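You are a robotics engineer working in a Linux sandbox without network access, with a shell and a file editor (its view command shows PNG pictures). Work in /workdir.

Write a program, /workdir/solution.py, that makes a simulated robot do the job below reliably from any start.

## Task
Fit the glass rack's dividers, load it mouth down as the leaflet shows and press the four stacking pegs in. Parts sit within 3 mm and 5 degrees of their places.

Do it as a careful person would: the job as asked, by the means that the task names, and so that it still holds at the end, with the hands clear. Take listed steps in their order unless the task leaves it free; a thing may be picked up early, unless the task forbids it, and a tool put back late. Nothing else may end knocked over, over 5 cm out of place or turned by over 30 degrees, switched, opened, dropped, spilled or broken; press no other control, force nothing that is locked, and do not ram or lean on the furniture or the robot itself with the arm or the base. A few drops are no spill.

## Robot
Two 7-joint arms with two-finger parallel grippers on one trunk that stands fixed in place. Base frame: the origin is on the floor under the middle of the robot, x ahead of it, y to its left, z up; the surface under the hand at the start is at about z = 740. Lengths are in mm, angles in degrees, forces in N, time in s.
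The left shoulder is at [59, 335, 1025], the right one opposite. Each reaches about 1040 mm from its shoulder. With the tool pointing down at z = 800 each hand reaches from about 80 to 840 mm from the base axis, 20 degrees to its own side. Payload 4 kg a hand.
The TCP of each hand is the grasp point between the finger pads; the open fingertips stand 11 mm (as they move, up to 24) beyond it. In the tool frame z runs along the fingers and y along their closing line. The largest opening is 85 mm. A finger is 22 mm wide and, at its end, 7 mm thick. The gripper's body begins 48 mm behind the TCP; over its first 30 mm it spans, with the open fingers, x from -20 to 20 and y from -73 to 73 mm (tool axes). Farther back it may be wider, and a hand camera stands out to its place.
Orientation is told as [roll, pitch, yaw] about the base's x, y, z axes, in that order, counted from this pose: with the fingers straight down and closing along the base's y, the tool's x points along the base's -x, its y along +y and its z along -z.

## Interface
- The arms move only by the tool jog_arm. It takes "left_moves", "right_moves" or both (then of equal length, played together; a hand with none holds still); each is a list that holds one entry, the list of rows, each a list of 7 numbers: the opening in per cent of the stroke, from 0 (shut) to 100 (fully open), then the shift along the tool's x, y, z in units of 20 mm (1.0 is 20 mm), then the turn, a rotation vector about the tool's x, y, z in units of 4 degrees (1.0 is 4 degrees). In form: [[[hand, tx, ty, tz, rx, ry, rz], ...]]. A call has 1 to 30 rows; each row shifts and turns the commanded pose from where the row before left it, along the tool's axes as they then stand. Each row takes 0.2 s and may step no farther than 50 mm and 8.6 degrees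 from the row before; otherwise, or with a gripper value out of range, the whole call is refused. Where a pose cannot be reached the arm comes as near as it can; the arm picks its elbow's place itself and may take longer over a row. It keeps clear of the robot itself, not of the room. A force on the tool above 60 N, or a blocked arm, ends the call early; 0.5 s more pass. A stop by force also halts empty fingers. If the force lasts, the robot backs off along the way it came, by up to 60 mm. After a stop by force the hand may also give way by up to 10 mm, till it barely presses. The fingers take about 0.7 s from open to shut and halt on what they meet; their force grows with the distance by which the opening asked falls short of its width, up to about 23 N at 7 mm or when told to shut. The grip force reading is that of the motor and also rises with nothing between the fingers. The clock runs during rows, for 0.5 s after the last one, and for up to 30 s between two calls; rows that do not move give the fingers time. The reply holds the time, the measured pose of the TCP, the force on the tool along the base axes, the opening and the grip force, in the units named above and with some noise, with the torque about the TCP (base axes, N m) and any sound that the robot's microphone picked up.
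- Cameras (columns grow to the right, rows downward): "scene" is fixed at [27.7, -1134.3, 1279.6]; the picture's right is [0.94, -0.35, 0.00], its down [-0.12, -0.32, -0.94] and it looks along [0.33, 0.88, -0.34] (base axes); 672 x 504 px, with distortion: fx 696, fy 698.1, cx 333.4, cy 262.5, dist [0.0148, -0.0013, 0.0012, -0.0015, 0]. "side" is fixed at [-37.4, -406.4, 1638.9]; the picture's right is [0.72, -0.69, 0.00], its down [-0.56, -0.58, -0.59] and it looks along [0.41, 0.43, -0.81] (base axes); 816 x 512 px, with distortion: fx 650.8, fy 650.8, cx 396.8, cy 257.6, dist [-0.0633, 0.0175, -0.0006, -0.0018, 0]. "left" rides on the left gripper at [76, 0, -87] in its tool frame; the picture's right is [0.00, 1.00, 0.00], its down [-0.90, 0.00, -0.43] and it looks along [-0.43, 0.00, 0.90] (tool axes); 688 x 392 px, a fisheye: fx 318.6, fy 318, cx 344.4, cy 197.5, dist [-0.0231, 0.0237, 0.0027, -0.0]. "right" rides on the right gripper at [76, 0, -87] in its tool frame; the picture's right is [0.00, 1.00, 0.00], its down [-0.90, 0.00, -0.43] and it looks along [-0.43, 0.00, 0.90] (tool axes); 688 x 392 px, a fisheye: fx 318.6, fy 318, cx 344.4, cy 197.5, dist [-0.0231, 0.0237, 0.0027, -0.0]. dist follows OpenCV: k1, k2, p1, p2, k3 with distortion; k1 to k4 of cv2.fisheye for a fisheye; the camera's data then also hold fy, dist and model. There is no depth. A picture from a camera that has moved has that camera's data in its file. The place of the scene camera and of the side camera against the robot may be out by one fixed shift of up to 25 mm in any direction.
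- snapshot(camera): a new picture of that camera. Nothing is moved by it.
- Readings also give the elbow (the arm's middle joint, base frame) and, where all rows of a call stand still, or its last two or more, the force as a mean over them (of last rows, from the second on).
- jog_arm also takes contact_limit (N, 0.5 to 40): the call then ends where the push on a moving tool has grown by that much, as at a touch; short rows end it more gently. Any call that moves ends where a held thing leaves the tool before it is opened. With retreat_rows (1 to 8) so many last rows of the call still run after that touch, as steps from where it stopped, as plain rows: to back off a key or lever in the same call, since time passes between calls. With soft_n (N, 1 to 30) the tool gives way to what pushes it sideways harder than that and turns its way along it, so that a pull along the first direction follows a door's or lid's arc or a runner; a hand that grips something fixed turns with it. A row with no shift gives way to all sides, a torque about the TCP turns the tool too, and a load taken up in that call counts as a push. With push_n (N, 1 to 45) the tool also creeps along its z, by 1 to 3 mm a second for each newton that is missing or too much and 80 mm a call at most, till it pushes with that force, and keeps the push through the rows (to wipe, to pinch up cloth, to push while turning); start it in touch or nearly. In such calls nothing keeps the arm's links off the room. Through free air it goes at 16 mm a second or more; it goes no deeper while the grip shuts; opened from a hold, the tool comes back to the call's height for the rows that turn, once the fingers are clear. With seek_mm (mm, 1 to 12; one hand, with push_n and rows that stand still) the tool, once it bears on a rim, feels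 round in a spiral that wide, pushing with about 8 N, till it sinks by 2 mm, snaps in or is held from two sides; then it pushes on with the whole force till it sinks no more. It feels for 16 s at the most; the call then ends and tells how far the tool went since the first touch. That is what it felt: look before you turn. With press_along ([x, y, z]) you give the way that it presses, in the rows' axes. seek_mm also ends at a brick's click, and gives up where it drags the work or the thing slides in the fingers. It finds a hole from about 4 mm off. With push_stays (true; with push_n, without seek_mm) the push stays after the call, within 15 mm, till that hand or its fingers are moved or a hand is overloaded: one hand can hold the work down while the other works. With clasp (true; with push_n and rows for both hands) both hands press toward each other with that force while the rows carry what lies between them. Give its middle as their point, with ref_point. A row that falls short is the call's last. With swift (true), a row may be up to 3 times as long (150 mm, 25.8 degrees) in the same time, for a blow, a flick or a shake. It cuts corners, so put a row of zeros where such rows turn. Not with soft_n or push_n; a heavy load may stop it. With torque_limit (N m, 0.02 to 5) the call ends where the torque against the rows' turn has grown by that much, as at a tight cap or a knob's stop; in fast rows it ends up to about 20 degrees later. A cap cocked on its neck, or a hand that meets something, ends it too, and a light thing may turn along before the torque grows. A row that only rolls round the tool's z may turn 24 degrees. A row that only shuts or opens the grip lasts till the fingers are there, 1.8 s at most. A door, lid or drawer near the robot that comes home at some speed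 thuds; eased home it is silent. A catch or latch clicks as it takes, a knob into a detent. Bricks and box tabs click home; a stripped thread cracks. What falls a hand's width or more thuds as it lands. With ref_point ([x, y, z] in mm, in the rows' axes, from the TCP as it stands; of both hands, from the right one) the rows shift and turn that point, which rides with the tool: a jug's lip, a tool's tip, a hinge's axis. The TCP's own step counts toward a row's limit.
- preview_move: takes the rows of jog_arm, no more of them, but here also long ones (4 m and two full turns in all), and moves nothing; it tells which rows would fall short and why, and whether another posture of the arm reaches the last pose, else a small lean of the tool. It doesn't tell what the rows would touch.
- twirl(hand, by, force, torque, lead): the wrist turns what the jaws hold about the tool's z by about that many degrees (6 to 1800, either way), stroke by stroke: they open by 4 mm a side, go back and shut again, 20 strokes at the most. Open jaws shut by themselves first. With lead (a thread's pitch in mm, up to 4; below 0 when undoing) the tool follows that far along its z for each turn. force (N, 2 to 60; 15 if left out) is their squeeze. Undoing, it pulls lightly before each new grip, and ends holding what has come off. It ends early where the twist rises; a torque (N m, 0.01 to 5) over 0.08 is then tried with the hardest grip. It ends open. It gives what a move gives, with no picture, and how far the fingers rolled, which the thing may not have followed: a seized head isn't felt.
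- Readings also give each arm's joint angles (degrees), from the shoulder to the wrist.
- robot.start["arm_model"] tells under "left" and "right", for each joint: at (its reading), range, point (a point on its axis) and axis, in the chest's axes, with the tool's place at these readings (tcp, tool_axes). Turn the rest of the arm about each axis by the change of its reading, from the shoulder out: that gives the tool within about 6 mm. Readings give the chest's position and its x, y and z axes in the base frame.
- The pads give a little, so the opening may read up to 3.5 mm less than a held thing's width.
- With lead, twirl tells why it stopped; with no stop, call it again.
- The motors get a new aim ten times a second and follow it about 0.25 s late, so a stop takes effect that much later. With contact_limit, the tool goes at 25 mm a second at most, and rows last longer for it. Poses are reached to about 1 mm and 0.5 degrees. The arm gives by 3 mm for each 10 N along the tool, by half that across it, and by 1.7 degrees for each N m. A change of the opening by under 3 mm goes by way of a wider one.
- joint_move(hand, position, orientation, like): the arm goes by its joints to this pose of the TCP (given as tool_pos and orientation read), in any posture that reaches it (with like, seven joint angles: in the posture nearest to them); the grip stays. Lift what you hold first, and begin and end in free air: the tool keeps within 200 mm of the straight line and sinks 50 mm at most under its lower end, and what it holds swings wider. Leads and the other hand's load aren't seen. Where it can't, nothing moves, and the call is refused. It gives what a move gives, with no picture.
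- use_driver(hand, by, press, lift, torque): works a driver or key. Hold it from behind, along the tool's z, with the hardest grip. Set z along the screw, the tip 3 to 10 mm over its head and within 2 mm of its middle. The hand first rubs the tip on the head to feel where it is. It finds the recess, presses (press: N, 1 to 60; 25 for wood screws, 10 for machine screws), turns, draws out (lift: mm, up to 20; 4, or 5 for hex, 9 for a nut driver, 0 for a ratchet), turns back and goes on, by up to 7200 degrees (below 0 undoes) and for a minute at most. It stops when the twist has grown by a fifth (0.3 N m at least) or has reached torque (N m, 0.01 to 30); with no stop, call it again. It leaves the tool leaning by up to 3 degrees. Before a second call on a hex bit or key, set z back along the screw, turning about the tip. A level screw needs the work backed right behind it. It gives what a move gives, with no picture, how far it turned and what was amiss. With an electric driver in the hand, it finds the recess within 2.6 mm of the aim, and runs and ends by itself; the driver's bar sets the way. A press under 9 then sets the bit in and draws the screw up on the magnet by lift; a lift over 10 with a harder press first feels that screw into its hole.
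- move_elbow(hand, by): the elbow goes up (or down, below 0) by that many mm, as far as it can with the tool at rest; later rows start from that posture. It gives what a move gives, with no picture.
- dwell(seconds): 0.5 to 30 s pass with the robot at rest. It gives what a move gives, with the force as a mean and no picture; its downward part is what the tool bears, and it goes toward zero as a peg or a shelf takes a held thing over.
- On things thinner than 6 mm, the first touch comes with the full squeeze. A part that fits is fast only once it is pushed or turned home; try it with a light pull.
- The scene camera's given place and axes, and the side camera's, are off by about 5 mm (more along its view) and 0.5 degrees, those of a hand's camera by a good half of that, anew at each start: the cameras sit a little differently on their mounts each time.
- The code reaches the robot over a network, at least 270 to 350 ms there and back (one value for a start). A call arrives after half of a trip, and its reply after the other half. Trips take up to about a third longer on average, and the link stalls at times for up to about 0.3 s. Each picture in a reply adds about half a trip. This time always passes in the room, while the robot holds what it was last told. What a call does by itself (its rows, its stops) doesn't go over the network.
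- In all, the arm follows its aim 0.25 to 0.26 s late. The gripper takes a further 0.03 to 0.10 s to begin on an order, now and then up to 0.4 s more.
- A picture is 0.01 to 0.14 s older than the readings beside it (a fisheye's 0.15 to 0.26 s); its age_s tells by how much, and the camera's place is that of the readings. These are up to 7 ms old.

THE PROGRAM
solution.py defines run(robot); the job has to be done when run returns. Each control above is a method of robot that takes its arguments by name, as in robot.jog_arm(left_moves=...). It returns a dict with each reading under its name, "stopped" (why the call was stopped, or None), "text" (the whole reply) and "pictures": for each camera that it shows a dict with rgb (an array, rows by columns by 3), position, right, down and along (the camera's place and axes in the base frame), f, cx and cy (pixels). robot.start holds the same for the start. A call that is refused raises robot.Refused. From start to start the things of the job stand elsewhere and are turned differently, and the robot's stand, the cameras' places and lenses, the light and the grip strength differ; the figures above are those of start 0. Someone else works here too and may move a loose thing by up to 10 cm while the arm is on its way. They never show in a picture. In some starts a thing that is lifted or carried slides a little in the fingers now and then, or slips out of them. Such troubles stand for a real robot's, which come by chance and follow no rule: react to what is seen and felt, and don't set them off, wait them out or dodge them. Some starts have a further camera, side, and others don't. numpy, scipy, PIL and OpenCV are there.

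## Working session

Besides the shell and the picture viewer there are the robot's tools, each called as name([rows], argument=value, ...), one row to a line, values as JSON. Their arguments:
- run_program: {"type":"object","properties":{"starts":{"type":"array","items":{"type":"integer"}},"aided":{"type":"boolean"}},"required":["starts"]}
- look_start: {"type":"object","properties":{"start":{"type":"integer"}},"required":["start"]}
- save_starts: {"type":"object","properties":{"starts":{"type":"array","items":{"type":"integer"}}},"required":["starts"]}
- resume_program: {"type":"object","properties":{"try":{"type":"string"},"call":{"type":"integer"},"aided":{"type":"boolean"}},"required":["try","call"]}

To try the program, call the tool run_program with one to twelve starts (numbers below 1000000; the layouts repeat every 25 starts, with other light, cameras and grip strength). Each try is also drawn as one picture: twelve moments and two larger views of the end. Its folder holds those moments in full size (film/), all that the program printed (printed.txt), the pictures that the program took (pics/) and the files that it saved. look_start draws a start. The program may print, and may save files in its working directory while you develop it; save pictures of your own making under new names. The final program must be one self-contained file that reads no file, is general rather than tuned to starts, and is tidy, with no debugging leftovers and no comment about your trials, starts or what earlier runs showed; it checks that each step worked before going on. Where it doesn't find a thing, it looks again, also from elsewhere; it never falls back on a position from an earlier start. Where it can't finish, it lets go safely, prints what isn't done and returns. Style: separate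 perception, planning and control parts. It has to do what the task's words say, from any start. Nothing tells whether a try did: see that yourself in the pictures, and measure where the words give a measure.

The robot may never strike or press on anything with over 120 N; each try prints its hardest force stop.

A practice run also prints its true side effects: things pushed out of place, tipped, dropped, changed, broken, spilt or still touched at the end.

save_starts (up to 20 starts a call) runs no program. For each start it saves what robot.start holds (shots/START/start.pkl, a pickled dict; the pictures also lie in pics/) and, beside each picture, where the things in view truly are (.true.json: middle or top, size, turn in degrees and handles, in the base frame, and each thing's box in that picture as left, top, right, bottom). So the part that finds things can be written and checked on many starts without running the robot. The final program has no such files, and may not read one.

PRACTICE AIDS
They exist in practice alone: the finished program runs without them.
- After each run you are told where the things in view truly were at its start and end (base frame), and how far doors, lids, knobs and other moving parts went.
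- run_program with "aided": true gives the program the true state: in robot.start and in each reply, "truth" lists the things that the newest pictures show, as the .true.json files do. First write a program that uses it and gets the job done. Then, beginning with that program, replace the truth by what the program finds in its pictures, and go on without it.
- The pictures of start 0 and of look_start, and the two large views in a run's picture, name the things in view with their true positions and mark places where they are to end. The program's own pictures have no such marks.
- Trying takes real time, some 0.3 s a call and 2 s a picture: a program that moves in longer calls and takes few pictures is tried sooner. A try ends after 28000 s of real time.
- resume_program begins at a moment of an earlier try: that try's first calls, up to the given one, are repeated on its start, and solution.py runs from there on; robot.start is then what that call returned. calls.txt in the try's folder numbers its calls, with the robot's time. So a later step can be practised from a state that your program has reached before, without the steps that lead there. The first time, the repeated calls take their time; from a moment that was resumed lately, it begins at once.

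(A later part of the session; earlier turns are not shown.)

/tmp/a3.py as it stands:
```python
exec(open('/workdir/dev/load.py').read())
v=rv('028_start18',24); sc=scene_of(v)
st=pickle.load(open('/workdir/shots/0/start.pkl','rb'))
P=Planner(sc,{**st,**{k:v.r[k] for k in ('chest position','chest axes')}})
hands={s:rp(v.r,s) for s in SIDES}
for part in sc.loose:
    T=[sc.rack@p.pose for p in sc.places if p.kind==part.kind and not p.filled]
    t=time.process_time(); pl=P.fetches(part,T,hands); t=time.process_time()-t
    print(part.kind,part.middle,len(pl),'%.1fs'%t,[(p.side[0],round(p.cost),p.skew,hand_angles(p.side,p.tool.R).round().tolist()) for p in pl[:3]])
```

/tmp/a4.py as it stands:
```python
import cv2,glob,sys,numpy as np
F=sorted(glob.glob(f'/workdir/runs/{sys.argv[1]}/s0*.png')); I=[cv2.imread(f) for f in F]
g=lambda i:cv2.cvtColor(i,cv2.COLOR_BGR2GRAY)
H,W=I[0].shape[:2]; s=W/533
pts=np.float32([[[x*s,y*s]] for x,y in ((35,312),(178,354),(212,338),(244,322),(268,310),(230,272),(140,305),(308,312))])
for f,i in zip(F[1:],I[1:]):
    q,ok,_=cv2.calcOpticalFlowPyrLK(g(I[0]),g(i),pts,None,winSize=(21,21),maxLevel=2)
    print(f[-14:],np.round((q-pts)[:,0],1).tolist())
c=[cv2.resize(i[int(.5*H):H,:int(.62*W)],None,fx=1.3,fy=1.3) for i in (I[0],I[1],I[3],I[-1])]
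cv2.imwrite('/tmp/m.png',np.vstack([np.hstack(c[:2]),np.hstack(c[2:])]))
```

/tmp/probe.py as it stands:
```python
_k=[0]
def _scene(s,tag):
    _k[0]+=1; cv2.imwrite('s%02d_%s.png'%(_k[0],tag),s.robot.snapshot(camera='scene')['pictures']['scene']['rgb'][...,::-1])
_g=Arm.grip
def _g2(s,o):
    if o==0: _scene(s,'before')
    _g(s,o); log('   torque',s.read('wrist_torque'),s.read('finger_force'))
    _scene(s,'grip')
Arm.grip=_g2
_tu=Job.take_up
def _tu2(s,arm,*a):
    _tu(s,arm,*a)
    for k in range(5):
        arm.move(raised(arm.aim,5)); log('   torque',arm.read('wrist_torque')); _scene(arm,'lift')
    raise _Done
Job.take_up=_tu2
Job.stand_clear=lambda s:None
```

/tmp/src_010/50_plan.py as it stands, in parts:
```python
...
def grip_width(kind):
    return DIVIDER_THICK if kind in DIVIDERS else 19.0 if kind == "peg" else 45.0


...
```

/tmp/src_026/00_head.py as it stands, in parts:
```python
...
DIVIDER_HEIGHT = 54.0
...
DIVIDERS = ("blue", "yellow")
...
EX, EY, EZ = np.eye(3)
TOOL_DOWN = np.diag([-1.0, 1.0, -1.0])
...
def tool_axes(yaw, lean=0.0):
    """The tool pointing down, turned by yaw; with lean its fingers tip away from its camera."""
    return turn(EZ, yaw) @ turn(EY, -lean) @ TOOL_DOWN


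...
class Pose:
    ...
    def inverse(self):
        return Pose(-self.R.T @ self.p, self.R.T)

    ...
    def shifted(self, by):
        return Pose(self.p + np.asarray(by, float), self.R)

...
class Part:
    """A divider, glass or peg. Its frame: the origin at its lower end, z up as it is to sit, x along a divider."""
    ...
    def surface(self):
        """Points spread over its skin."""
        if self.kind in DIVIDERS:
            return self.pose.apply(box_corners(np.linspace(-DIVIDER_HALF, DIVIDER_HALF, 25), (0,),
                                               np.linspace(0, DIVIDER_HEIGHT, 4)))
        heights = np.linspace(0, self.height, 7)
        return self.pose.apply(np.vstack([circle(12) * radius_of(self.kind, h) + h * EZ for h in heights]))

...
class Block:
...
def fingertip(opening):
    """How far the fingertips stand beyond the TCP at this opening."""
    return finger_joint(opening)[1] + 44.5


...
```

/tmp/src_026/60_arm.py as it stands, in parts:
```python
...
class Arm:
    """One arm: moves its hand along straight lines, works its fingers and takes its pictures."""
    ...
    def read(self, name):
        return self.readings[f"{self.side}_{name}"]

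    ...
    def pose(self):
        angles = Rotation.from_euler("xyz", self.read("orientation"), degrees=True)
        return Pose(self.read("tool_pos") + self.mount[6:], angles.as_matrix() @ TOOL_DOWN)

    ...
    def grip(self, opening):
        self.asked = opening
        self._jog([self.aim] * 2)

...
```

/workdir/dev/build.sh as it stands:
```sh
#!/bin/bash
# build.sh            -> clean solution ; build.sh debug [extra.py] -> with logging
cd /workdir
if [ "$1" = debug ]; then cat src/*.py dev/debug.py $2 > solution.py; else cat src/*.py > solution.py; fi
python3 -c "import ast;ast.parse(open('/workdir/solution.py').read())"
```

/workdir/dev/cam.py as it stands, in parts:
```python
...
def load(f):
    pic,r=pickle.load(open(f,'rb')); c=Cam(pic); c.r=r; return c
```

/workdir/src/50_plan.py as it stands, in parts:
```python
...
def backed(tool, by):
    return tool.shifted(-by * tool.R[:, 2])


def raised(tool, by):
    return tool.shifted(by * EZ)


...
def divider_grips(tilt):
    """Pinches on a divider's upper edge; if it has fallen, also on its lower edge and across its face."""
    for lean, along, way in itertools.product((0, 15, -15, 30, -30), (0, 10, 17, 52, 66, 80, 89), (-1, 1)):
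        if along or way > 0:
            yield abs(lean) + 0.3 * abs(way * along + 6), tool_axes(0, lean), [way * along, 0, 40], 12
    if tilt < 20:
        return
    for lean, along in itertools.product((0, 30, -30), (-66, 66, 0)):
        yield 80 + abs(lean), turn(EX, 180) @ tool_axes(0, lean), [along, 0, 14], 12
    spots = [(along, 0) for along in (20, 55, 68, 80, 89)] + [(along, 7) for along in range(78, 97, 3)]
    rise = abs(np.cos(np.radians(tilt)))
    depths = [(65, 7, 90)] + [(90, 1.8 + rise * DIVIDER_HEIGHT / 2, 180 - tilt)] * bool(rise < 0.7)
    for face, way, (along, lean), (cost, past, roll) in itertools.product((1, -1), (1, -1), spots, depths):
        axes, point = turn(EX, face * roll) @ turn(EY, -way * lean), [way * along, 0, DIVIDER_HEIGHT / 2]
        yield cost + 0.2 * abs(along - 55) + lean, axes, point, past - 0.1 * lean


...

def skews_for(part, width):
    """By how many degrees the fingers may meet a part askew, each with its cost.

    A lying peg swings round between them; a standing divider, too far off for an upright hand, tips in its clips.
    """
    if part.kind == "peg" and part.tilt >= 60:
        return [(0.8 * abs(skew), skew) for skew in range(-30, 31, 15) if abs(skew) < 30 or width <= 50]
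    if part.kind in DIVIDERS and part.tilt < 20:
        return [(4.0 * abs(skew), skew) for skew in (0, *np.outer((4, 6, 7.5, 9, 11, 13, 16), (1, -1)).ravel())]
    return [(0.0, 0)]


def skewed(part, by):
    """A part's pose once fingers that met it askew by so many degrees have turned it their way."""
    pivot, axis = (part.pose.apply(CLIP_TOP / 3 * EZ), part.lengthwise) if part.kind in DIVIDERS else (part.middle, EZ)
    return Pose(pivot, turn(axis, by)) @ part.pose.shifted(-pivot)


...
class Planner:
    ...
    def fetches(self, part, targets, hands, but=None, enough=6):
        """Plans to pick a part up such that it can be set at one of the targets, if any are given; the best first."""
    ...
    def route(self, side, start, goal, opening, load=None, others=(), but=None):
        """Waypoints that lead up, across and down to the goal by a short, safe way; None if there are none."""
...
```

View /tmp/m.png

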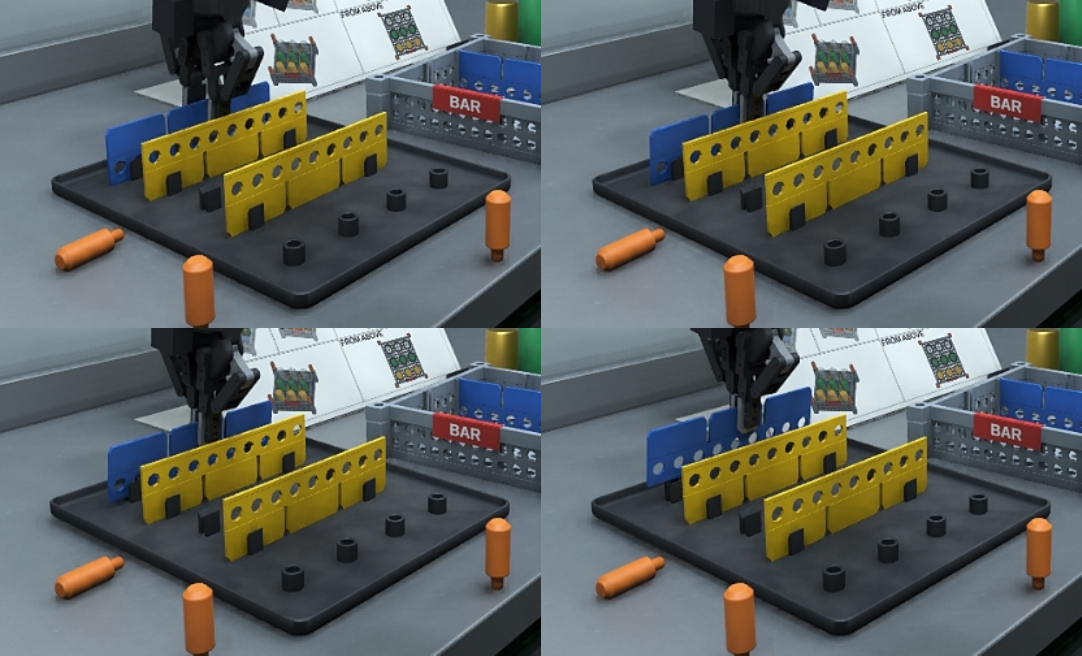

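```bash
cd /workdir; sed -i 's/np.round((q-pts)\[:,0\],1).tolist()/" ".join("%.1f,%.1f"%tuple(d) for d in (q-pts)[[0,1,5,7],0])/' /tmp/a4.py
cat > /tmp/variant.sh <<'E'
#!/bin/bash
# variant.sh skew shallow ask
cd /workdir; python3 dev/resume.py 028_start18 24 1 >/dev/null; cat /tmp/probe.py >> /tmp/res.py
cat >> /tmp/res.py <<F
skews_for=lambda p,w:[(0,$1),(0,-$1)]
_dg=divider_grips
divider_grips=lambda t:[(c,R,p,past-$2) for c,R,p,past in _dg(t)]
_g3=Arm.grip
Arm.grip=lambda s,o:_g3(s,o or $3)
F
dev/build.sh debug /tmp/res.py
E
chmod +x /tmp/variant.sh; /tmp/variant.sh 7.5 12 0
```

```text
(no output)
```

resume_program(try="028_start18", call=82)

```text
start 18: the program ran to its end; ended at 177 s after 25 calls; force stops 0; side effects: crate lower0 is still touched; picture: runs/031_start18/film.png
truly, at the start (base frame, mm): 
truly, at the end (base frame, mm): 
Not done: 1 of 2 of the kind 'blue divider' not seen in place.
Not done: 2 of 2 of the kind 'yellow divider' not seen in place.
Not done: 3 of 3 of the kind 'tasting glass' not seen in place.
Not done: 3 of 3 of the kind 'green beaker' not seen in place.
Not done: 3 of 3 of the kind 'brass measure' not seen in place.
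Not done: 4 of 4 of the kind 'stacking peg' not seen in place.
```

```bash
cd /workdir; r=$(ls runs | tail -1); echo $r; grep -E -A40 "PLAN" runs/$r/log.txt | grep -vE "look|recheck" | cut -c1-150 | tail -16; python3 /tmp/a4.py $r
```

```text
031_start18
     #10 l t161.2 n2 [794.4 272.5 850.3] e [-0.   0.1  0.1] [-1. -7. 88.] F [ 0.5  0.2 -0.1] w 29.0    
     #11 l t164.1 n10 [799.6 273.  807.6] e [-0.5  1.  -0.4] [-0. -8. 88.] F [ 0.2 -0.5  0. ] w 29.0  {'contact_limit': 4.0}  
     #12 l t165.3 n2 [800.5 272.9 809. ] e [0.1 1.5 0.7] [-1. -8. 88.] F [-0.6 -0.3  0.8] w 29.0    
     #13 l t167.4 n2 [800.6 272.3 809.3] e [0.1 0.3 0.7] [-1. -8. 88.] F [ 2.4 -0.7  0.6] w 2.9    
   torque [-0.01, 0.06, 0.03] 22.6
     #14 l t169.1 n2 [799.8 272.1 811.9] e [-0.7 -0.  -2. ] [-1. -7. 88.] F [-0.9  0.3 -3.1] w 2.9    
   torque [-0.03, 0.2, 0.0]
     #15 l t170.9 n2 [800.5 272.6 817.9] e [-0.   0.5 -1. ] [-1. -8. 88.] F [-2.1  0.5 -1.4] w 2.9    
   torque [0.0, 0.17, 0.0]
     #16 l t172.7 n2 [801.1 273.  825. ] e [0.6 0.7 1.5] [-1. -8. 88.] F [-2.9 -0.2  1.2] w 2.9    
   torque [0.01, 0.2, 0.01]
     #17 l t174.6 n2 [802.4 272.  829.4] e [ 1.9 -0.3  0.9] [-1. -8. 88.] F [-0.4 -0.2  0.1] w 2.6    
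   torque [0.04, 0.02, -0.01]
     #18 l t176.4 n2 [801.5 272.  834.1] e [ 0.2 -0.2  0.3] [-1. -8. 88.] F [ 0.5 -0.4  0.2] w 2.6    
   torque [0.06, 0.03, 0.0]
END 1
8/s02_grip.png 0.1,0.0 0.1,0.1 0.1,0.1 0.1,0.0
8/s03_lift.png 0.4,-0.1 0.1,0.0 0.2,0.1 0.2,0.1
8/s04_lift.png 0.4,-0.1 0.0,0.0 0.2,0.0 0.2,0.1
8/s05_lift.png 0.3,-0.2 0.0,0.0 0.2,0.0 0.2,0.1
8/s06_lift.png 0.3,-0.2 -0.0,-0.0 0.2,0.0 0.2,0.1
8/s07_lift.png 0.3,-0.2 -0.0,-0.0 0.2,0.0 0.2,0.1
```

```bash
/tmp/variant.sh 13 12 0
```

```text
(no output)
```

resume_program(try="028_start18", call=82)

```text
start 18: the program ran to its end; ended at 175 s after 24 calls; force stops 0; side effects: crate lower0 is still touched; picture: runs/032_start18/film.png
truly, at the start (base frame, mm): 
truly, at the end (base frame, mm): 
Not done: 1 of 2 of the kind 'blue divider' not seen in place.
Not done: 2 of 2 of the kind 'yellow divider' not seen in place.
Not done: 3 of 3 of the kind 'tasting glass' not seen in place.
Not done: 3 of 3 of the kind 'green beaker' not seen in place.
Not done: 3 of 3 of the kind 'brass measure' not seen in place.
Not done: 4 of 4 of the kind 'stacking peg' not seen in place.
```

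```bash
cd /workdir; r=$(ls runs | tail -1); echo $r; grep -E -A40 "PLAN" runs/$r/log.txt | grep -vE "look|recheck" | cut -c1-150 | tail -16; python3 /tmp/a4.py $r; grep -h "^SURVEY" -A1 runs/02[056]_*/log.txt | grep -oE "blue \[ ?[0-9]+" | grep -oE "[0-9]+" | sort -n | uniq | tail -12 | tr '\n' ' '
```

```text
032_start18
     #9 l t159.7 n2 [785.1 272.8 848.4] e [ 0.3 -0.7 -0.4] [ -1. -13.  88.] F [-0.2  0.4  0.9] w 32.2    
     #10 l t162.6 n10 [793.4 274.1 805.7] e [-1.4  1.5 -1.7] [ -1. -13.  88.] F [-0.4  0.7  0.3] w 32.2  {'contact_limit': 4.0}  
     #11 l t163.8 n2 [795.7 272.5 808.2] e [-0.2  1.3 -0.1] [ -1. -13.  88.] F [0.  0.8 0. ] w 32.2    
     #12 l t165.9 n2 [797.  272.4 809.6] e [1.2 0.7 1.4] [ -0. -13.  88.] F [2.1 0.4 1.6] w 4.0    
   torque [0.06, 0.15, -0.04] 23.6
     #13 l t167.6 n2 [795.3 271.6 811.5] e [-1.  -0.4 -2.3] [ -0. -13.  88.] F [-1.8 -0.6 -2.7] w 4.0    
   torque [0.09, 0.27, 0.01]
     #14 l t169.3 n2 [795.2 271.5 817.3] e [-1.1 -0.5 -1.5] [ -0. -13.  88.] F [-1.8 -0.4 -2.8] w 4.0    
   torque [-0.06, 0.28, -0.07]
     #15 l t171.1 n2 [796.2 272.3 821.7] e [-0.1  0.3 -2.1] [ -1. -13.  88.] F [-0.9  0.9 -2.8] w 3.6    
   torque [-0.04, 0.2, 0.04]
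     #16 l t173.0 n2 [796.9 272.9 828.1] e [ 0.6  0.9 -0.7] [ -0. -13.  88.] F [-1.  -0.2 -0.9] w 2.8    
   torque [0.0, 0.01, 0.02]
     #17 l t174.8 n2 [796.4 271.4 834.2] e [-0.1 -1.   0.7] [ -0. -13.  88.] F [ 0.2 -0.5 -0.1] w 2.8    
   torque [0.02, -0.01, -0.02]
END 1
8/s02_grip.png 0.6,0.4 1.2,0.8 0.7,0.5 0.8,0.2
8/s03_lift.png 1.5,-1.0 2.3,0.8 1.9,0.1 1.8,0.6
8/s04_lift.png 1.3,-5.6 1.8,-0.4 2.1,-1.5 1.4,0.4
8/s05_lift.png -0.2,-9.1 0.8,-1.5 1.0,-2.9 0.5,0.1
8/s06_lift.png -0.9,-0.5 -1.6,-0.6 -2.6,-1.1 -0.9,-0.2
8/s07_lift.png -0.9,-0.5 -1.6,-0.6 -2.6,-1.1 -0.9,-0.2
593 628 629 635 637 639 640 641 679 680 686 691 
```

```bash
cd /workdir; python3 - <<'E'
f='src/50_plan.py'; s=open(f).read()
def sub(a,b):
    global s
    assert s.count(a)==1,a
    s=s.replace(a,b)
sub('''    """Pinches on a divider's upper edge; if it has fallen, also on its lower edge and across its face."""''',
    '''    """Pinches on a divider's upper edge, deep or shallow; if it has fallen, also on its lower edge and its face."""''')
sub('''    if tilt < 20:
        return
    for lean, along in itertools.product((0, 30, -30), (-66, 66, 0)):
''','''    if tilt < 20:
        yield from ((55 + 0.3 * abs(along + 6), TOOL_DOWN, [along, 0, 40], 0) for along in (-17, -10, 0, 10, 17))
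        return
    for lean, along in itertools.product((0, 30, -30), (-66, 66, 0)):
''')
a=s.index('def skews_for'); b=s.index('def skewed')
s=s[:a]+'''def skews_for(part, grip):
    """By how many degrees the fingers may meet a part askew with this grip, each with its cost.

    A lying peg swings round between them. A divider that stands too far off for an upright hand tips in its clips;
    that takes a shallow pinch, since a deep one would lever its tray up.
    """
    width = grip_width(part.kind, grip.inverse())
    if part.kind == "peg" and part.tilt >= 60:
        return [(0.8 * abs(skew), skew) for skew in (0, 15, -15, 30, -30) if abs(skew) < 30 or width <= 50]
    if part.kind in DIVIDERS and part.tilt < 20 and backed(grip, -fingertip(width)).p[2] > DIVIDER_HEIGHT - 15:
        return [(4.0 * skew, sign * skew) for skew in (3, 5, 7, 9, 11, 13) for sign in (1, -1)]
    return [(0.0, 0)]


'''+s[b:]
sub("skews_for(part, width):","skews_for(part, grip):")
open(f,'w').write(s)
E
cat >> /tmp/a3.py <<'E'
part=[p for p in sc.loose if p.kind=='blue'][0]; T=[sc.rack@p.pose for p in sc.places if p.kind=='blue' and not p.filled]
yl=[p for p in sc.loose if p.kind=='yellow']
for dx in (-45,-10,10,10,10,10,10,10,10,10,10,10):
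    for p in [part]+yl: p.pose=p.pose.shifted(dx*EX)
    sc.fittings=[Block(b.pose.shifted(dx*EX),b.half) for b in sc.fittings]
    pl=P.fetches(part,T,hands); print(part.middle,[(round(p.cost),p.skew,p.grip.p.round().tolist()) for p in pl[:2]], bool(pl) and bool(P.route('left',pl[0].tool,raised(pl[0].end,72),pl[0].opening,Part('blue',pl[0].grip.inverse()).surface(),[],part)))
E
python3 /tmp/a3.py | cut -c1-150| grep -vE "^(green|brass|clear)"; python3 - <<'E'
exec(open('/workdir/dev/load.py').read())
print(np.allclose(TOOL_DOWN,tool_axes(0,0)))
E
```

```text
blue [808.13 281.81 771.24] 20 0.3s [('l', 110, 9, [-0.0, -9.0, 88.0]), ('l', 111, 9, [-0.0, -9.0, 88.0]), ('l', 111, 9, [-0.0, -9.0, 88.0])]
yellow [642.34 286.86 771.24] 16 0.2s [('l', 3, 0, [-0.0, 0.0, 88.0]), ('l', 3, 0, [-0.0, 0.0, 88.0]), ('l', 6, 0, [-0.0, 0.0, 88.0])]
yellow [753.02 283.35 771.05] 32 0.4s [('l', 12, 0, [-0.0, -0.0, 88.0]), ('l', 13, 0, [-0.0, -0.0, 88.0]), ('l', 15, 0, [-0.0, -0.0, 88.0])]
peg [455.48 278.83 767.38] 8 0.2s [('l', -7, 0, [-0.0, 0.0, -0.0]), ('l', -7, 0, [-0.0, 0.0, 15.0]), ('l', -7, 0, [-0.0, 0.0, -0.0])]
peg [452.76  88.84 767.66] 12 0.3s [('l', -7, 0, [-0.0, 0.0, 0.0]), ('l', -7, 0, [-0.0, 0.0, 15.0]), ('l', -7, 0, [-0.0, 0.0, 0.0])]
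peg [710.32 463.9  750.53] 20 1.2s [('l', 47, 15, [-34.0, -10.0, 106.0]), ('l', 51, 15, [-34.0, -10.0, 106.0]), ('l', 51, 15, [-34.0, -10.0, 106.0])]
peg [558.55 483.59 767.26] 8 0.2s [('l', -7, 0, [0.0, 0.0, 0.0]), ('l', -7, 0, [0.0, 0.0, 15.0]), ('l', -7, 0, [0.0, 0.0, 0.0])]
[763.13 281.81 771.24] [(22, 0, [10.0, -0.0, 52.0]), (22, 0, [0.0, 0.0, 52.0])] True
[753.13 281.81 771.24] [(18, 0, [10.0, -0.0, 52.0]), (19, 0, [0.0, 0.0, 52.0])] True
[763.13 281.81 771.24] [(22, 0, [10.0, -0.0, 52.0]), (22, 0, [0.0, 0.0, 52.0])] True
[773.13 281.81 771.24] [(87, 3, [10.0, -0.0, 64.0]), (87, 3, [0.0, 0.0, 64.0])] True
[783.13 281.81 771.24] [(94, 5, [10.0, -0.0, 64.0]), (94, 5, [0.0, 0.0, 64.0])] True
[793.13 281.81 771.24] [(98, 5, [10.0, -0.0, 64.0]), (98, 5, [0.0, 0.0, 64.0])] True
[803.13 281.81 771.24] [(105, 7, [10.0, -0.0, 64.0]), (105, 7, [0.0, 0.0, 64.0])] True
[813.13 281.81 771.24] [(112, 9, [10.0, -0.0, 64.0]), (113, 9, [0.0, 0.0, 64.0])] True
[823.13 281.81 771.24] [(120, 11, [10.0, -0.0, 64.0]), (120, 11, [0.0, 0.0, 64.0])] True
[833.13 281.81 771.24] [(123, 11, [10.0, -0.0, 64.0]), (124, 11, [0.0, 0.0, 64.0])] True
[843.13 281.81 771.24] [(131, 13, [10.0, -0.0, 64.0]), (131, 13, [0.0, 0.0, 64.0])] True
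[853.13 281.81 771.24] [] False
True
```

```bash
cd /workdir; dev/build.sh debug; cat dev/ev.sh
```

```text
#!/bin/bash
# ev.sh run [starts...] : the notable events of each start
r=$1; shift
for s in ${@:-$(ls -d /workdir/runs/${r}_start* | sed 's/.*start//' | sort -n)}; do echo "== $s"; grep -nE '^!!|preview NO|RELAY|^END|Traceback|Error|thud' /workdir/runs/${r}_start$s/log.txt | sed 's/ ([0-9.]*s)//' | cut -c1-${W:-170} | awk '{k=$0; sub(/^[0-9]*:/,"",k); if(k!=p) print; p=k}' | head -${N:-14}; done
```

run_program(starts=[18,43,68,93,118,143,69,70,71,72,73,74])

```text
start 18: the program ran to its end; ended at 1008 s after 614 calls; force stops 0; side effects: none; picture: runs/033_start18/film.png
truly, at the start (base frame, mm): 
truly, at the end (base frame, mm): glass rack middle [614.0, -6.0, 770.0], turned -177.0 degrees; blue divider middle [612.0, 27.0, 773.0], turned -177.0 degrees; yellow divider middle [647.0, -4.0, 773.0], turned -87.0 degrees; blue divider middle [616.0, -39.0, 773.0], turned -177.0 degrees; yellow divider middle [581.0, -8.0, 773.0], turned -87.0 degrees; brass measure middle [545.0, 57.0, 784.0], turned 76.0 degrees; brass measure middle [676.0, 65.0, 784.0], turned 76.0 degrees; brass measure middle [609.0, 61.0, 784.0], turned 106.0 degrees; green beaker middle [679.0, -2.0, 787.0], turned 74.0 degrees; green beaker middle [548.0, -9.0, 787.0], turned 76.0 degrees; green beaker middle [613.0, -6.0, 787.0], turned 111.0 degrees; tasting glass middle [552.0, -76.0, 790.0], turned 91.0 degrees; tasting glass middle [617.0, -72.0, 790.0], turned 132.0 degrees; tasting glass middle [683.0, -68.0, 790.0], turned 77.0 degrees; stacking peg middle [716.0, 108.0, 815.0], turned -153.0 degrees; stacking peg middle [512.0, -119.0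, 815.0], turned 112.0 degrees

start 43: the program ran to its end; ended at 722 s after 318 calls; force stops 0; side effects: none; picture: runs/033_start43/film.png
truly, at the start (base frame, mm): 
truly, at the end (base frame, mm): 
Stopped: no blue divider was found where a hand can take it.
Not done: 1 of 2 of the kind 'blue divider' not seen in place.
Not done: 2 of 2 of the kind 'yellow divider' not seen in place.
Not done: 3 of 3 of the kind 'tasting glass' not seen in place.
Not done: 3 of 3 of the kind 'green beaker' not seen in place.
Not done: 3 of 3 of the kind 'brass measure' not seen in place.
Not done: 4 of 4 of the kind 'stacking peg' not seen in place.

start 68: the program ran to its end; ended at 954 s after 548 calls; force stops 0; side effects: none; picture: runs/033_start68/film.png
truly, at the start (base frame, mm): 
truly, at the end (base frame, mm): glass rack middle [615.0, -6.0, 770.0], turned -176.0 degrees; blue divider middle [613.0, 27.0, 773.0], turned -175.0 degrees; yellow divider middle [648.0, -3.0, 773.0], turned -85.0 degrees; blue divider middle [617.0, -39.0, 773.0], turned -176.0 degrees; yellow divider middle [582.0, -8.0, 773.0], turned -86.0 degrees; brass measure middle [676.0, 66.0, 784.0], turned 77.0 degrees; brass measure middle [610.0, 60.0, 784.0], turned 78.0 degrees; brass measure middle [545.0, 55.0, 784.0], turned 92.0 degrees; green beaker middle [681.0, 0.0, 787.0], turned -178.0 degrees; green beaker middle [615.0, -5.0, 787.0], turned 77.0 degrees; green beaker middle [549.0, -11.0, 787.0], turned 108.0 degrees; tasting glass middle [620.0, -72.0, 790.0], turned 92.0 degrees; tasting glass middle [554.0, -77.0, 790.0], turned 76.0 degrees; tasting glass middle [686.0, -67.0, 790.0], turned 107.0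 degrees; stacking peg middle [732.0, -106.0, 815.0], turned -112.0 degrees; stacking peg middle [499.0, 94.0, 815.0], turned 127.0 degrees

start 93: the program ran to its end; ended at 974 s after 570 calls; force stops 0; side effects: none; picture: runs/033_start93/film.png
truly, at the start (base frame, mm): 
truly, at the end (base frame, mm): glass rack middle [613.0, -6.0, 770.0], turned -177.0 degrees; blue divider middle [611.0, 26.0, 773.0], turned -177.0 degrees; yellow divider middle [646.0, -5.0, 773.0], turned -87.0 degrees; blue divider middle [615.0, -40.0, 773.0], turned -177.0 degrees; yellow divider middle [579.0, -9.0, 773.0], turned -87.0 degrees; brass measure middle [609.0, 60.0, 784.0], turned 91.0 degrees; brass measure middle [674.0, 63.0, 784.0], turned 32.0 degrees; brass measure middle [543.0, 55.0, 784.0], turned 79.0 degrees; green beaker middle [547.0, -12.0, 787.0], turned 82.0 degrees; green beaker middle [613.0, -6.0, 787.0], turned 106.0 degrees; green beaker middle [679.0, -2.0, 787.0], turned 1.0 degrees; tasting glass middle [617.0, -72.0, 790.0], turned 91.0 degrees; tasting glass middle [682.0, -69.0, 790.0], turned 91.0 degrees; tasting glass middle [551.0, -76.0, 790.0], turned 61.0 degrees; stacking peg middle [727.0, -108.0, 815.0], turned 178.0 degrees; stacking peg middle [499.0, 95.0, 815.0], turned 141.0 degrees

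start 118: the program ran to its end; ended at 849 s after 525 calls; force stops 0; side effects: none; picture: runs/033_start118/film.png
truly, at the start (base frame, mm): 
truly, at the end (base frame, mm): glass rack middle [617.0, -8.0, 770.0], turned -175.0 degrees; blue divider middle [614.0, 24.0, 773.0], turned -175.0 degrees; yellow divider middle [650.0, -6.0, 773.0], turned -85.0 degrees; blue divider middle [620.0, -41.0, 773.0], turned -175.0 degrees; yellow divider middle [584.0, -12.0, 773.0], turned -85.0 degrees; brass measure middle [610.0, 58.0, 784.0], turned 3.0 degrees; brass measure middle [677.0, 65.0, 784.0], turned 108.0 degrees; brass measure middle [546.0, 52.0, 784.0], turned 77.0 degrees; green beaker middle [552.0, -14.0, 787.0], turned 78.0 degrees; green beaker middle [617.0, -7.0, 787.0], turned 108.0 degrees; green beaker middle [683.0, -1.0, 787.0], turned 3.0 degrees; tasting glass middle [622.0, -73.0, 790.0], turned 93.0 degrees; tasting glass middle [557.0, -79.0, 790.0], turned 93.0 degrees; tasting glass middle [690.0, -68.0, 790.0], turned 63.0 degrees; stacking peg middle [734.0, -105.0, 815.0], turned -109.0 degrees; stacking peg middle [500.0, 90.0, 815.0], turned 143.0 degrees

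start 143: the program ran to its end; ended at 943 s after 573 calls; force stops 0; side effects: none; picture: runs/033_start143/film.png
truly, at the start (base frame, mm): 
truly, at the end (base frame, mm): glass rack middle [613.0, -6.0, 770.0], turned -177.0 degrees; blue divider middle [611.0, 26.0, 773.0], turned -177.0 degrees; yellow divider middle [646.0, -5.0, 773.0], turned -87.0 degrees; blue divider middle [615.0, -40.0, 773.0], turned -177.0 degrees; yellow divider middle [580.0, -9.0, 773.0], turned -87.0 degrees; brass measure middle [610.0, 59.0, 784.0], turned 16.0 degrees; brass measure middle [676.0, 65.0, 784.0], turned -163.0 degrees; brass measure middle [545.0, 56.0, 784.0], turned 76.0 degrees; green beaker middle [680.0, -2.0, 787.0], turned 106.0 degrees; green beaker middle [614.0, -5.0, 787.0], turned 76.0 degrees; green beaker middle [547.0, -11.0, 787.0], turned 77.0 degrees; tasting glass middle [616.0, -73.0, 790.0], turned 77.0 degrees; tasting glass middle [552.0, -77.0, 790.0], turned 91.0 degrees; tasting glass middle [683.0, -69.0, 790.0], turned 92.0 degrees; stacking peg middle [727.0, -109.0, 815.0], turned -110.0 degrees; stacking peg middle [500.0, 96.0, 815.0], turned 125.0 degrees

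start 69: the program ran to its end; ended at 1029 s after 600 calls; force stops 0; side effects: none; picture: runs/033_start69/film.png
truly, at the start (base frame, mm): 
truly, at the end (base frame, mm): glass rack middle [406.0, -62.0, 770.0], turned -90.0 degrees; blue divider middle [373.0, -62.0, 773.0], turned -90.0 degrees; yellow divider middle [406.0, -29.0, 773.0], turned -180.0 degrees; blue divider middle [439.0, -62.0, 773.0], turned -90.0 degrees; yellow divider middle [407.0, -95.0, 773.0], turned 0.0 degrees; brass measure middle [340.0, 3.0, 784.0], turned 90.0 degrees; brass measure middle [340.0, -63.0, 784.0], turned 71.0 degrees; brass measure middle [338.0, -129.0, 784.0], turned 60.0 degrees; green beaker middle [406.0, -63.0, 787.0], turned 90.0 degrees; green beaker middle [406.0, 3.0, 787.0], turned 90.0 degrees; green beaker middle [406.0, -128.0, 787.0], turned 90.0 degrees; tasting glass middle [472.0, 5.0, 790.0], turned 90.0 degrees; tasting glass middle [471.0, -61.0, 790.0], turned 90.0 degrees; tasting glass middle [472.0, -127.0, 790.0], turned 90.0 degrees; stacking peg middle [514.0, -170.0, 815.0], turned -66.0 degrees; stacking peg middle [297.0, 45.0, 815.0], turned -126.0 degrees

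start 70: the program ran to its end; ended at 859 s after 504 calls; force stops 0; side effects: none; picture: runs/033_start70/film.png
truly, at the start (base frame, mm): glass rack middle [407.0, -5.0, 770.0], turned 167.0 degrees; blue divider middle [579.0, 289.0, 771.0], turned -89.0 degrees; yellow divider middle [524.0, 288.0, 771.0], turned -89.0 degrees; blue divider middle [468.0, 287.0, 771.0], turned -89.0 degrees; yellow divider middle [413.0, 287.0, 771.0], turned -89.0 degrees; brass measure middle [559.0, -219.0, 782.0], turned 91.0 degrees; brass measure middle [461.0, -386.0, 782.0], turned 91.0 degrees; brass measure middle [360.0, -304.0, 782.0], turned 91.0 degrees; green beaker middle [560.0, -302.0, 785.0], turned 91.0 degrees; green beaker middle [459.0, -220.0, 785.0], turned 91.0 degrees; green beaker middle [361.0, -387.0, 785.0], turned 91.0 degrees; tasting glass middle [359.0, -221.0, 788.0], turned 91.0 degrees; tasting glass middle [460.0, -303.0, 788.0], turned 91.0 degrees; tasting glass middle [561.0, -385.0, 788.0], turned 91.0 degrees; stacking peg middle [497.0, 252.0, 771.0], turned -2.0 degrees; stacking peg middle [513.0, 170.0, 771.0], turned 89.0 degrees
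truly, at the end (base frame, mm): glass rack middle [406.0, -7.0, 770.0], turned 167.0 degrees; blue divider middle [414.0, 25.0, 773.0], turned -12.0 degrees; yellow divider middle [375.0, -1.0, 773.0], turned -103.0 degrees; blue divider middle [399.0, -39.0, 773.0], turned -12.0 degrees; yellow divider middle [439.0, -14.0, 773.0], turned -103.0 degrees; brass measure middle [487.0, 42.0, 784.0], turned 93.0 degrees; brass measure middle [421.0, 57.0, 784.0], turned 93.0 degrees; brass measure middle [357.0, 71.0, 784.0], turned 3.0 degrees; green beaker middle [406.0, -6.0, 787.0], turned 93.0 degrees; green beaker middle [471.0, -22.0, 787.0], turned 108.0 degrees; green beaker middle [342.0, 7.0, 787.0], turned 94.0 degrees; tasting glass middle [457.0, -86.0, 790.0], turned 93.0 degrees; tasting glass middle [392.0, -71.0, 790.0], turned 93.0 degrees; tasting glass middle [327.0, -57.0, 790.0], turned 108.0 degrees; stacking peg middle [536.0, 75.0, 815.0], turned 0.0 degrees; stacking peg middle [278.0, -89.0, 815.0], turned 91.0 degrees

start 71: the program ran to its end; ended at 903 s after 557 calls; force stops 0; side effects: none; picture: runs/033_start71/film.png
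truly, at the start (base frame, mm): 
truly, at the end (base frame, mm): glass rack middle [452.0, 39.0, 770.0], turned -92.0 degrees; blue divider middle [419.0, 41.0, 773.0], turned -92.0 degrees; yellow divider middle [454.0, 72.0, 773.0], turned 177.0 degrees; blue divider middle [485.0, 38.0, 773.0], turned -92.0 degrees; yellow divider middle [451.0, 6.0, 773.0], turned -2.0 degrees; brass measure middle [389.0, 107.0, 784.0], turned 86.0 degrees; brass measure middle [383.0, -25.0, 784.0], turned 86.0 degrees; brass measure middle [387.0, 42.0, 784.0], turned 86.0 degrees; green beaker middle [452.0, 40.0, 787.0], turned 88.0 degrees; green beaker middle [455.0, 106.0, 787.0], turned 79.0 degrees; green beaker middle [450.0, -27.0, 787.0], turned 86.0 degrees; tasting glass middle [521.0, 102.0, 790.0], turned 86.0 degrees; tasting glass middle [517.0, 36.0, 790.0], turned 71.0 degrees; tasting glass middle [515.0, -30.0, 790.0], turned 86.0 degrees; stacking peg middle [564.0, 142.0, 815.0], turned 141.0 degrees; stacking peg middle [555.0, -73.0, 815.0], turned 51.0 degrees

start 72: the program ran to its end; ended at 909 s after 552 calls; force stops 0; side effects: none; picture: runs/033_start72/film.png
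truly, at the start (base frame, mm): glass rack middle [419.0, -2.0, 770.0], turned 82.0 degrees; blue divider middle [578.0, 298.0, 771.0], turned -90.0 degrees; yellow divider middle [523.0, 297.0, 771.0], turned -90.0 degrees; blue divider middle [468.0, 297.0, 771.0], turned -90.0 degrees; yellow divider middle [413.0, 296.0, 771.0], turned -90.0 degrees; brass measure middle [557.0, -209.0, 782.0], turned 90.0 degrees; brass measure middle [458.0, -376.0, 782.0], turned 90.0 degrees; brass measure middle [357.0, -294.0, 782.0], turned 90.0 degrees; green beaker middle [558.0, -292.0, 785.0], turned 90.0 degrees; green beaker middle [457.0, -210.0, 785.0], turned 90.0 degrees; green beaker middle [358.0, -377.0, 785.0], turned 90.0 degrees; tasting glass middle [357.0, -211.0, 788.0], turned 90.0 degrees; tasting glass middle [457.0, -293.0, 788.0], turned 90.0 degrees; tasting glass middle [558.0, -375.0, 788.0], turned 90.0 degrees; stacking peg middle [297.0, 225.0, 771.0], turned -39.0 degrees; stacking peg middle [651.0, 254.0, 767.0], turned -14.0 degrees
truly, at the end (base frame, mm): glass rack middle [417.0, -5.0, 770.0], turned 83.0 degrees; blue divider middle [385.0, -1.0, 773.0], turned -97.0 degrees; yellow divider middle [422.0, 28.0, 773.0], turned -7.0 degrees; blue divider middle [451.0, -9.0, 773.0], turned -97.0 degrees; yellow divider middle [413.0, -37.0, 773.0], turned -7.0 degrees; brass measure middle [492.0, 52.0, 784.0], turned 83.0 degrees; brass measure middle [476.0, -80.0, 784.0], turned 114.0 degrees; brass measure middle [484.0, -13.0, 784.0], turned 84.0 degrees; green beaker middle [419.0, -6.0, 787.0], turned 83.0 degrees; green beaker middle [426.0, 60.0, 787.0], turned 68.0 degrees; green beaker middle [409.0, -71.0, 787.0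], turned 98.0 degrees; tasting glass middle [360.0, 68.0, 790.0], turned 23.0 degrees; tasting glass middle [351.0, 2.0, 790.0], turned 83.0 degrees; tasting glass middle [344.0, -62.0, 790.0], turned 98.0 degrees; stacking peg middle [511.0, -125.0, 815.0], turned -46.0 degrees; stacking peg middle [297.0, -98.0, 815.0], turned -21.0 degrees

start 73: the program ran to its end; ended at 843 s after 514 calls; force stops 0; side effects: none; picture: runs/033_start73/film.png
truly, at the start (base frame, mm): 
truly, at the end (base frame, mm): glass rack middle [581.0, -117.0, 770.0], turned -88.0 degrees; blue divider middle [613.0, -115.0, 773.0], turned -88.0 degrees; yellow divider middle [579.0, -84.0, 773.0], turned -178.0 degrees; blue divider middle [547.0, -118.0, 773.0], turned -88.0 degrees; yellow divider middle [581.0, -150.0, 773.0], turned -178.0 degrees; brass measure middle [511.0, -54.0, 784.0], turned 92.0 degrees; brass measure middle [516.0, -187.0, 784.0], turned 93.0 degrees; brass measure middle [515.0, -120.0, 784.0], turned 46.0 degrees; green beaker middle [581.0, -118.0, 787.0], turned 92.0 degrees; green beaker middle [577.0, -51.0, 787.0], turned 92.0 degrees; green beaker middle [583.0, -183.0, 787.0], turned 92.0 degrees; tasting glass middle [643.0, -48.0, 790.0], turned 92.0 degrees; tasting glass middle [646.0, -114.0, 790.0], turned 92.0 degrees; tasting glass middle [650.0, -180.0, 790.0], turned 92.0 degrees; stacking peg middle [684.0, -5.0, 816.0], turned 35.0 degrees; stacking peg middle [477.0, -230.0, 815.0], turned 36.0 degrees

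start 74: the program ran to its end; ended at 918 s after 557 calls; force stops 0; side effects: none; picture: runs/033_start74/film.png
truly, at the start (base frame, mm): glass rack middle [539.0, -109.0, 770.0], turned 90.0 degrees; blue divider middle [689.0, 202.0, 771.0], turned -91.0 degrees; yellow divider middle [634.0, 203.0, 771.0], turned -91.0 degrees; blue divider middle [579.0, 204.0, 771.0], turned -91.0 degrees; yellow divider middle [524.0, 204.0, 771.0], turned -91.0 degrees; brass measure middle [658.0, -304.0, 782.0], turned 89.0 degrees; brass measure middle [556.0, -469.0, 782.0], turned 89.0 degrees; brass measure middle [457.0, -385.0, 782.0], turned 89.0 degrees; green beaker middle [657.0, -387.0, 785.0], turned 89.0 degrees; green beaker middle [558.0, -303.0, 785.0], turned 89.0 degrees; green beaker middle [456.0, -468.0, 785.0], turned 89.0 degrees; tasting glass middle [458.0, -302.0, 788.0], turned 89.0 degrees; tasting glass middle [557.0, -386.0, 788.0], turned 89.0 degrees; tasting glass middle [656.0, -470.0, 788.0], turned 89.0 degrees; stacking peg middle [406.0, 80.0, 771.0], turned -96.0 degrees; stacking peg middle [391.0, -79.0, 767.0], turned 113.0 degrees
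truly, at the end (base frame, mm): glass rack middle [539.0, -112.0, 770.0], turned 90.0 degrees; blue divider middle [572.0, -112.0, 773.0], turned -90.0 degrees; yellow divider middle [540.0, -79.0, 773.0], turned 180.0 degrees; blue divider middle [506.0, -112.0, 773.0], turned -90.0 degrees; yellow divider middle [539.0, -145.0, 773.0], turned 180.0 degrees; brass measure middle [606.0, -45.0, 784.0], turned 73.0 degrees; brass measure middle [604.0, -178.0, 784.0], turned 90.0 degrees; brass measure middle [606.0, -113.0, 784.0], turned 89.0 degrees; green beaker middle [540.0, -112.0, 787.0], turned 119.0 degrees; green beaker middle [540.0, -45.0, 787.0], turned 89.0 degrees; green beaker middle [539.0, -178.0, 787.0], turned 109.0 degrees; tasting glass middle [473.0, -45.0, 790.0], turned 44.0 degrees; tasting glass middle [474.0, -111.0, 790.0], turned 97.0 degrees; tasting glass middle [473.0, -178.0, 790.0], turned 89.0 degrees; stacking peg middle [648.0, -5.0, 815.0], turned -96.0 degrees; stacking peg middle [430.0, -219.0, 815.0], turned 112.0 degrees
```

```bash
cd /workdir; grep -vE "recheck" runs/033_start43/log.txt | awk '/MEASURE blue/{f=1} f' | cut -c1-230 | head -70; grep -E "^SURVEY|^CAL" runs/033_start43/log.txt | cut -c1-200
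```

```text
MEASURE blue [33.  0.] err [0.3 0.8 0.5] fit 0.93 d [0.2 0.2 0.8] (0.1s)
     #88 r t162.9 n5 [ 584.3 -183.5  959.1] e [ 0.5 -0.5 -0.6] [ 41.  -8. -10.] F [ 0.3 -0.2  0. ] w 85.1    
PLAN left blue at [808.5 280.9 771.3] tilt 0 cost 110.8 skew 9 open 30 tool [799.2 271.3 807.9] [-0.5 -9.2 87.9] end [601.1  25.6 810.4] [ 0.  -0.   2.7] (0.9s)
     #91 l t168.4 n17 [784.8 272.6 897.5] e [-0.1  0.5  0.8] [-1. -9. 88.] F [ 0.5  0.9 -0.7] w 30.2    
     look v025 left [784.8 272.6 897.5] call 92
     #93 l t170.6 n3 [793.7 270.5 848.9] e [ 1.4 -1.2 -0.4] [-1. -9. 88.] F [ 0.3 -0.6  0. ] w 30.2    
     look v026 left [793.7 270.5 848.9] call 94
     #95 l t172.6 n2 [792.2 271.9 850. ] e [ 1.  -0.4  0.3] [ -0. -10.  88.] F [0.5 0.3 0.3] w 30.2    
     #96 l t175.5 n10 [797.8 271.7 807.7] e [-0.5  0.3 -0.2] [-0. -9. 88.] F [-1.5 -0.3 -0.3] w 30.2  {'contact_limit': 4.0}  
     #97 l t176.8 n2 [798.8 271.1 808.1] e [-0.4  0.1 -0.1] [-0. -9. 88.] F [ 0.4 -0.1  0.3] w 30.2    
     #98 l t178.5 n2 [799.3 271.6 808.4] e [0.3 0.6 0.2] [-1. -9. 88.] F [2.5 1.4 0.3] w 3.4    
HELD blue w 3.4 in hand [-9.6 -0.1 64.6] ax[   0    0 -100] yaw0.1 (1.3s)
     #101 l t182.3 n21 [749.5 206.2 889.1] e [147.9 180.7   6.5] [-1. -7. 66.] F [ 0.7 -1.9 -0.1] w 0.2   stopped in row 9 (left hand): the held thing left the tool; the commanded pose is now the measured one 
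!! SETBACK in put_in : the blue divider slipped out of the fingers
     #103 l t186.3 n13 [729.2 266.7 955. ] e [-0.4  3.1 -1.2] [-13.  -8. 121.] F [0.4 0.3 0.4] w 85.2    
     look v027 left [729.2 266.7 955. ] call 104
  rack [612.8  -6.4] -87.23 share 0.94 (0.0s)
  stray blue [858.9 264.8 770. ] (0.0s)
     #106 l t191.2 n14 [805.  268.  915.8] e [ 1.4  3.2 -0.4] [  0. -15. 180.] F [ 0.   1.3 -0.5] w 85.2    
     look v028 left [805.  268.  915.8] call 107
     #109 l t198.5 n26 [802.9 233.3 912. ] e [-0.3  0.6 -0.5] [ 15. -26.  30.] F [-0.1 -0.2  0. ] w 85.2    
     look v029 left [802.9 233.3 912. ] call 110
     #112 l t206.5 n30 [821.4 302.8 912.2] e [-0.3  0.7 -0.2] [-17. -18. 244.] F [0.2 0.  0.3] w 85.2    
     #113 l t210.0 n13 [826.1 321.8 912.5] e [-0.6  1.2  0. ] [-26. -15. 300.] F [-0.2  0.4 -0.3] w 85.2    
     look v030 left [826.1 321.8 912.5] call 114
!! TUMBLED blue [873.3 279.5 755.1] ax[ 86. -51.  -7.] x[-50. -86.  13.] fit 0.95 (1.7s)
!! EXAMINED [873.3 279.5 755.2] t94 f0.96 (2.7s)
!! SHOVES 0 [] (1.6s)
!! SETBACK in choose_fetch : no blue divider was found where a hand can take it
     #116 l t222.7 n30 [ 540.4  417.9 1001.4] e [0.  1.7 0.8] [-7. -4. 75.] F [1.1 0.7 0.3] w 85.2    
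     #117 l t226.6 n15 [ 444.9  445.8 1029.7] e [-0.1 -2.1 -0.3] [-0. -0.  0.] F [-0.6  0.2 -1.1] w 85.2    
!! untwist left -> [ 445.   448.3 1029.7] [-65.  32. -76.  92.  32.  81. 165.] (0.0s)
     #120 r t231.5 n12 [ 445.3 -455.3 1029.8] e [ 0.3 -3.2 -0.2] [ 0. -0.  0.] F [-0.3 -0.3 -0.2] w 85.1    
!! untwist right -> [ 445.  -451.5 1029.7] [-65.  33. -77.  92.  32.  81. 165.] (0.0s)
     #123 l t237.1 n15 [813.7 280.9 954. ] e [-0.3  1.4 -1.5] [ -0. -15.  -0.] F [-0.3 -0.1 -0.8] w 85.2    
     look v031 left [813.7 280.9 954. ] call 124
  stray blue [857.9 270.1 770. ] (0.0s)
     #126 l t244.6 n27 [802.4 268.  915.4] e [-0.2 -2.1 -0.8] [  0. -15. 180.] F [ 0.8  0.7 -0.1] w 85.2    
     look v032 left [802.4 268.  915.4] call 127
     #129 l t251.1 n23 [825.6 325.7 913.3] e [-0.1 -0.2  0.8] [-26. -15. 300.] F [-0.6 -0.3 -0.3] w 85.2    
     look v033 left [825.6 325.7 913.3] call 130
     #132 l t259.1 n30 [807.1 256.3 911.5] e [-0.  -0.1 -1. ] [  7. -24.  87.] F [0.6 0.  0.4] w 85.2    
     #133 l t262.6 n13 [801.2 236.9 914.2] e [-1.  -1.1  1.7] [ 15. -26.  30.] F [-0.5 -0.4  0.5] w 85.2    
     look v034 left [801.2 236.9 914.2] call 134
!! TUMBLED blue [873.2 279.5 755. ] ax[ 86. -51.  -7.] x[ 50.  86. -13.] fit 0.95 (1.8s)
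!! EXAMINED [873.2 279.5 755.2] t94 f0.95 (2.8s)
!! SHOVES 0 [] (1.7s)
!! SETBACK in choose_fetch : no blue divider was found where a hand can take it
     #136 l t272.6 n15 [ 444.7  447.9 1030.1] e [-0.3  0.   0.1] [0. 0. 0.] F [-0.6  0.3 -0.5] w 85.2    
!! untwist left -> [ 444.7  447.9 1030.1] [-65.  35. -81.  92.  35.  83. 162.] (0.0s)
!! untwist right -> [ 444.9 -451.8 1029.7] [-65.  33. -77.  92.  32.  81. 165.] (0.0s)
     #140 l t279.3 n15 [773.9 224.1 935.9] e [-1.4  1.1  3.1] [ 15. -26.  30.] F [ 1.3  0.1 -0.2] w 85.2    
     look v035 left [773.9 224.1 935.9] call 141
  stray blue [849.5 253.2 770. ] (0.0s)
     #143 l t285.9 n23 [802.5 280.1 914.7] e [ 0.8 -0.8 -1.5] [ -7. -13. 150.] F [ 0.2 -0.1  0.4] w 85.2    
     look v036 left [802.5 280.1 914.7] call 144
     #146 l t293.1 n26 [785.3 251.9 912.3] e [ 0.1 -1.3 -0.2] [ -0. -30.   0.] F [ 0.6 -0.3 -1. ] w 85.2    
     look v037 left [785.3 251.9 912.3] call 147
     #149 l t301.0 n30 [809.1 295.3 912.8] e [-0.2  0.4  0.3] [-20. -19. 225.] F [0.7 0.4 0.5] w 85.2    
     #150 l t305.0 n15 [817.6 308.8 911.6] e [ 0.3 -0.2 -0.9] [-26. -15. 300.] F [-0.6  0.2 -0.4] w 85.2    
     look v038 left [817.6 308.8 911.6] call 151
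!! TUMBLED blue [873.2 279.4 755.2] ax[ 86. -51.  -7.] x[ 50.  86. -12.] fit 0.93 (1.9s)
!! EXAMINED [873.1 279.4 755.3] t94 f0.93 (2.9s)
!! SHOVES 0 [] (1.8s)
!! SETBACK in choose_fetch : no blue divider was found where a hand can take it
     #153 l t317.9 n30 [ 539.   413.1 1000. ] e [ 0.9 -0.  -0.5] [-7. -4. 75.] F [-0.9 -0.4 -0.7] w 85.2    
     #154 l t321.8 n15 [ 445.3  446.1 1028.3] e [ 0.3 -1.8 -1.7] [-0.  0.  0.] F [0.8 0.  0.2] w 85.2    
!! untwist left -> [ 444.8  448.1 1030. ] [-64.  48. -97.  91.  48.  95. 148.] (0.0s)
!! untwist right -> [ 445.  -451.9 1029.6] [-65.  33. -77.  92.  32.  81. 165.] (0.0s)
     #158 l t328.4 n14 [761.2 277.9 935.3] e [ 1.  -1.5  2.5] [  0. -30.  -0.] F [-0.3  0.4 -0.1] w 85.2    
CAL left 6 [1.2, 1.99, 2.28, -0.11, -0.08, -0.03, 0.0, 0.0, 0.21] rack [613.1  -5.6 740. ] ax[  0   0 100] yaw-87.2 (4.2s)
CAL right 6 [1.21, 0.07, -0.21, 0.02, -0.38, -0.04, 0.19, 0.08, 1.77] rack [613.1  -5.6 740. ] ax[  0   0 100] yaw-87.1 (4.8s)
SURVEY leaflet [840.  -14.5 740. ] ax[  0   0 100] yaw-3.0
```

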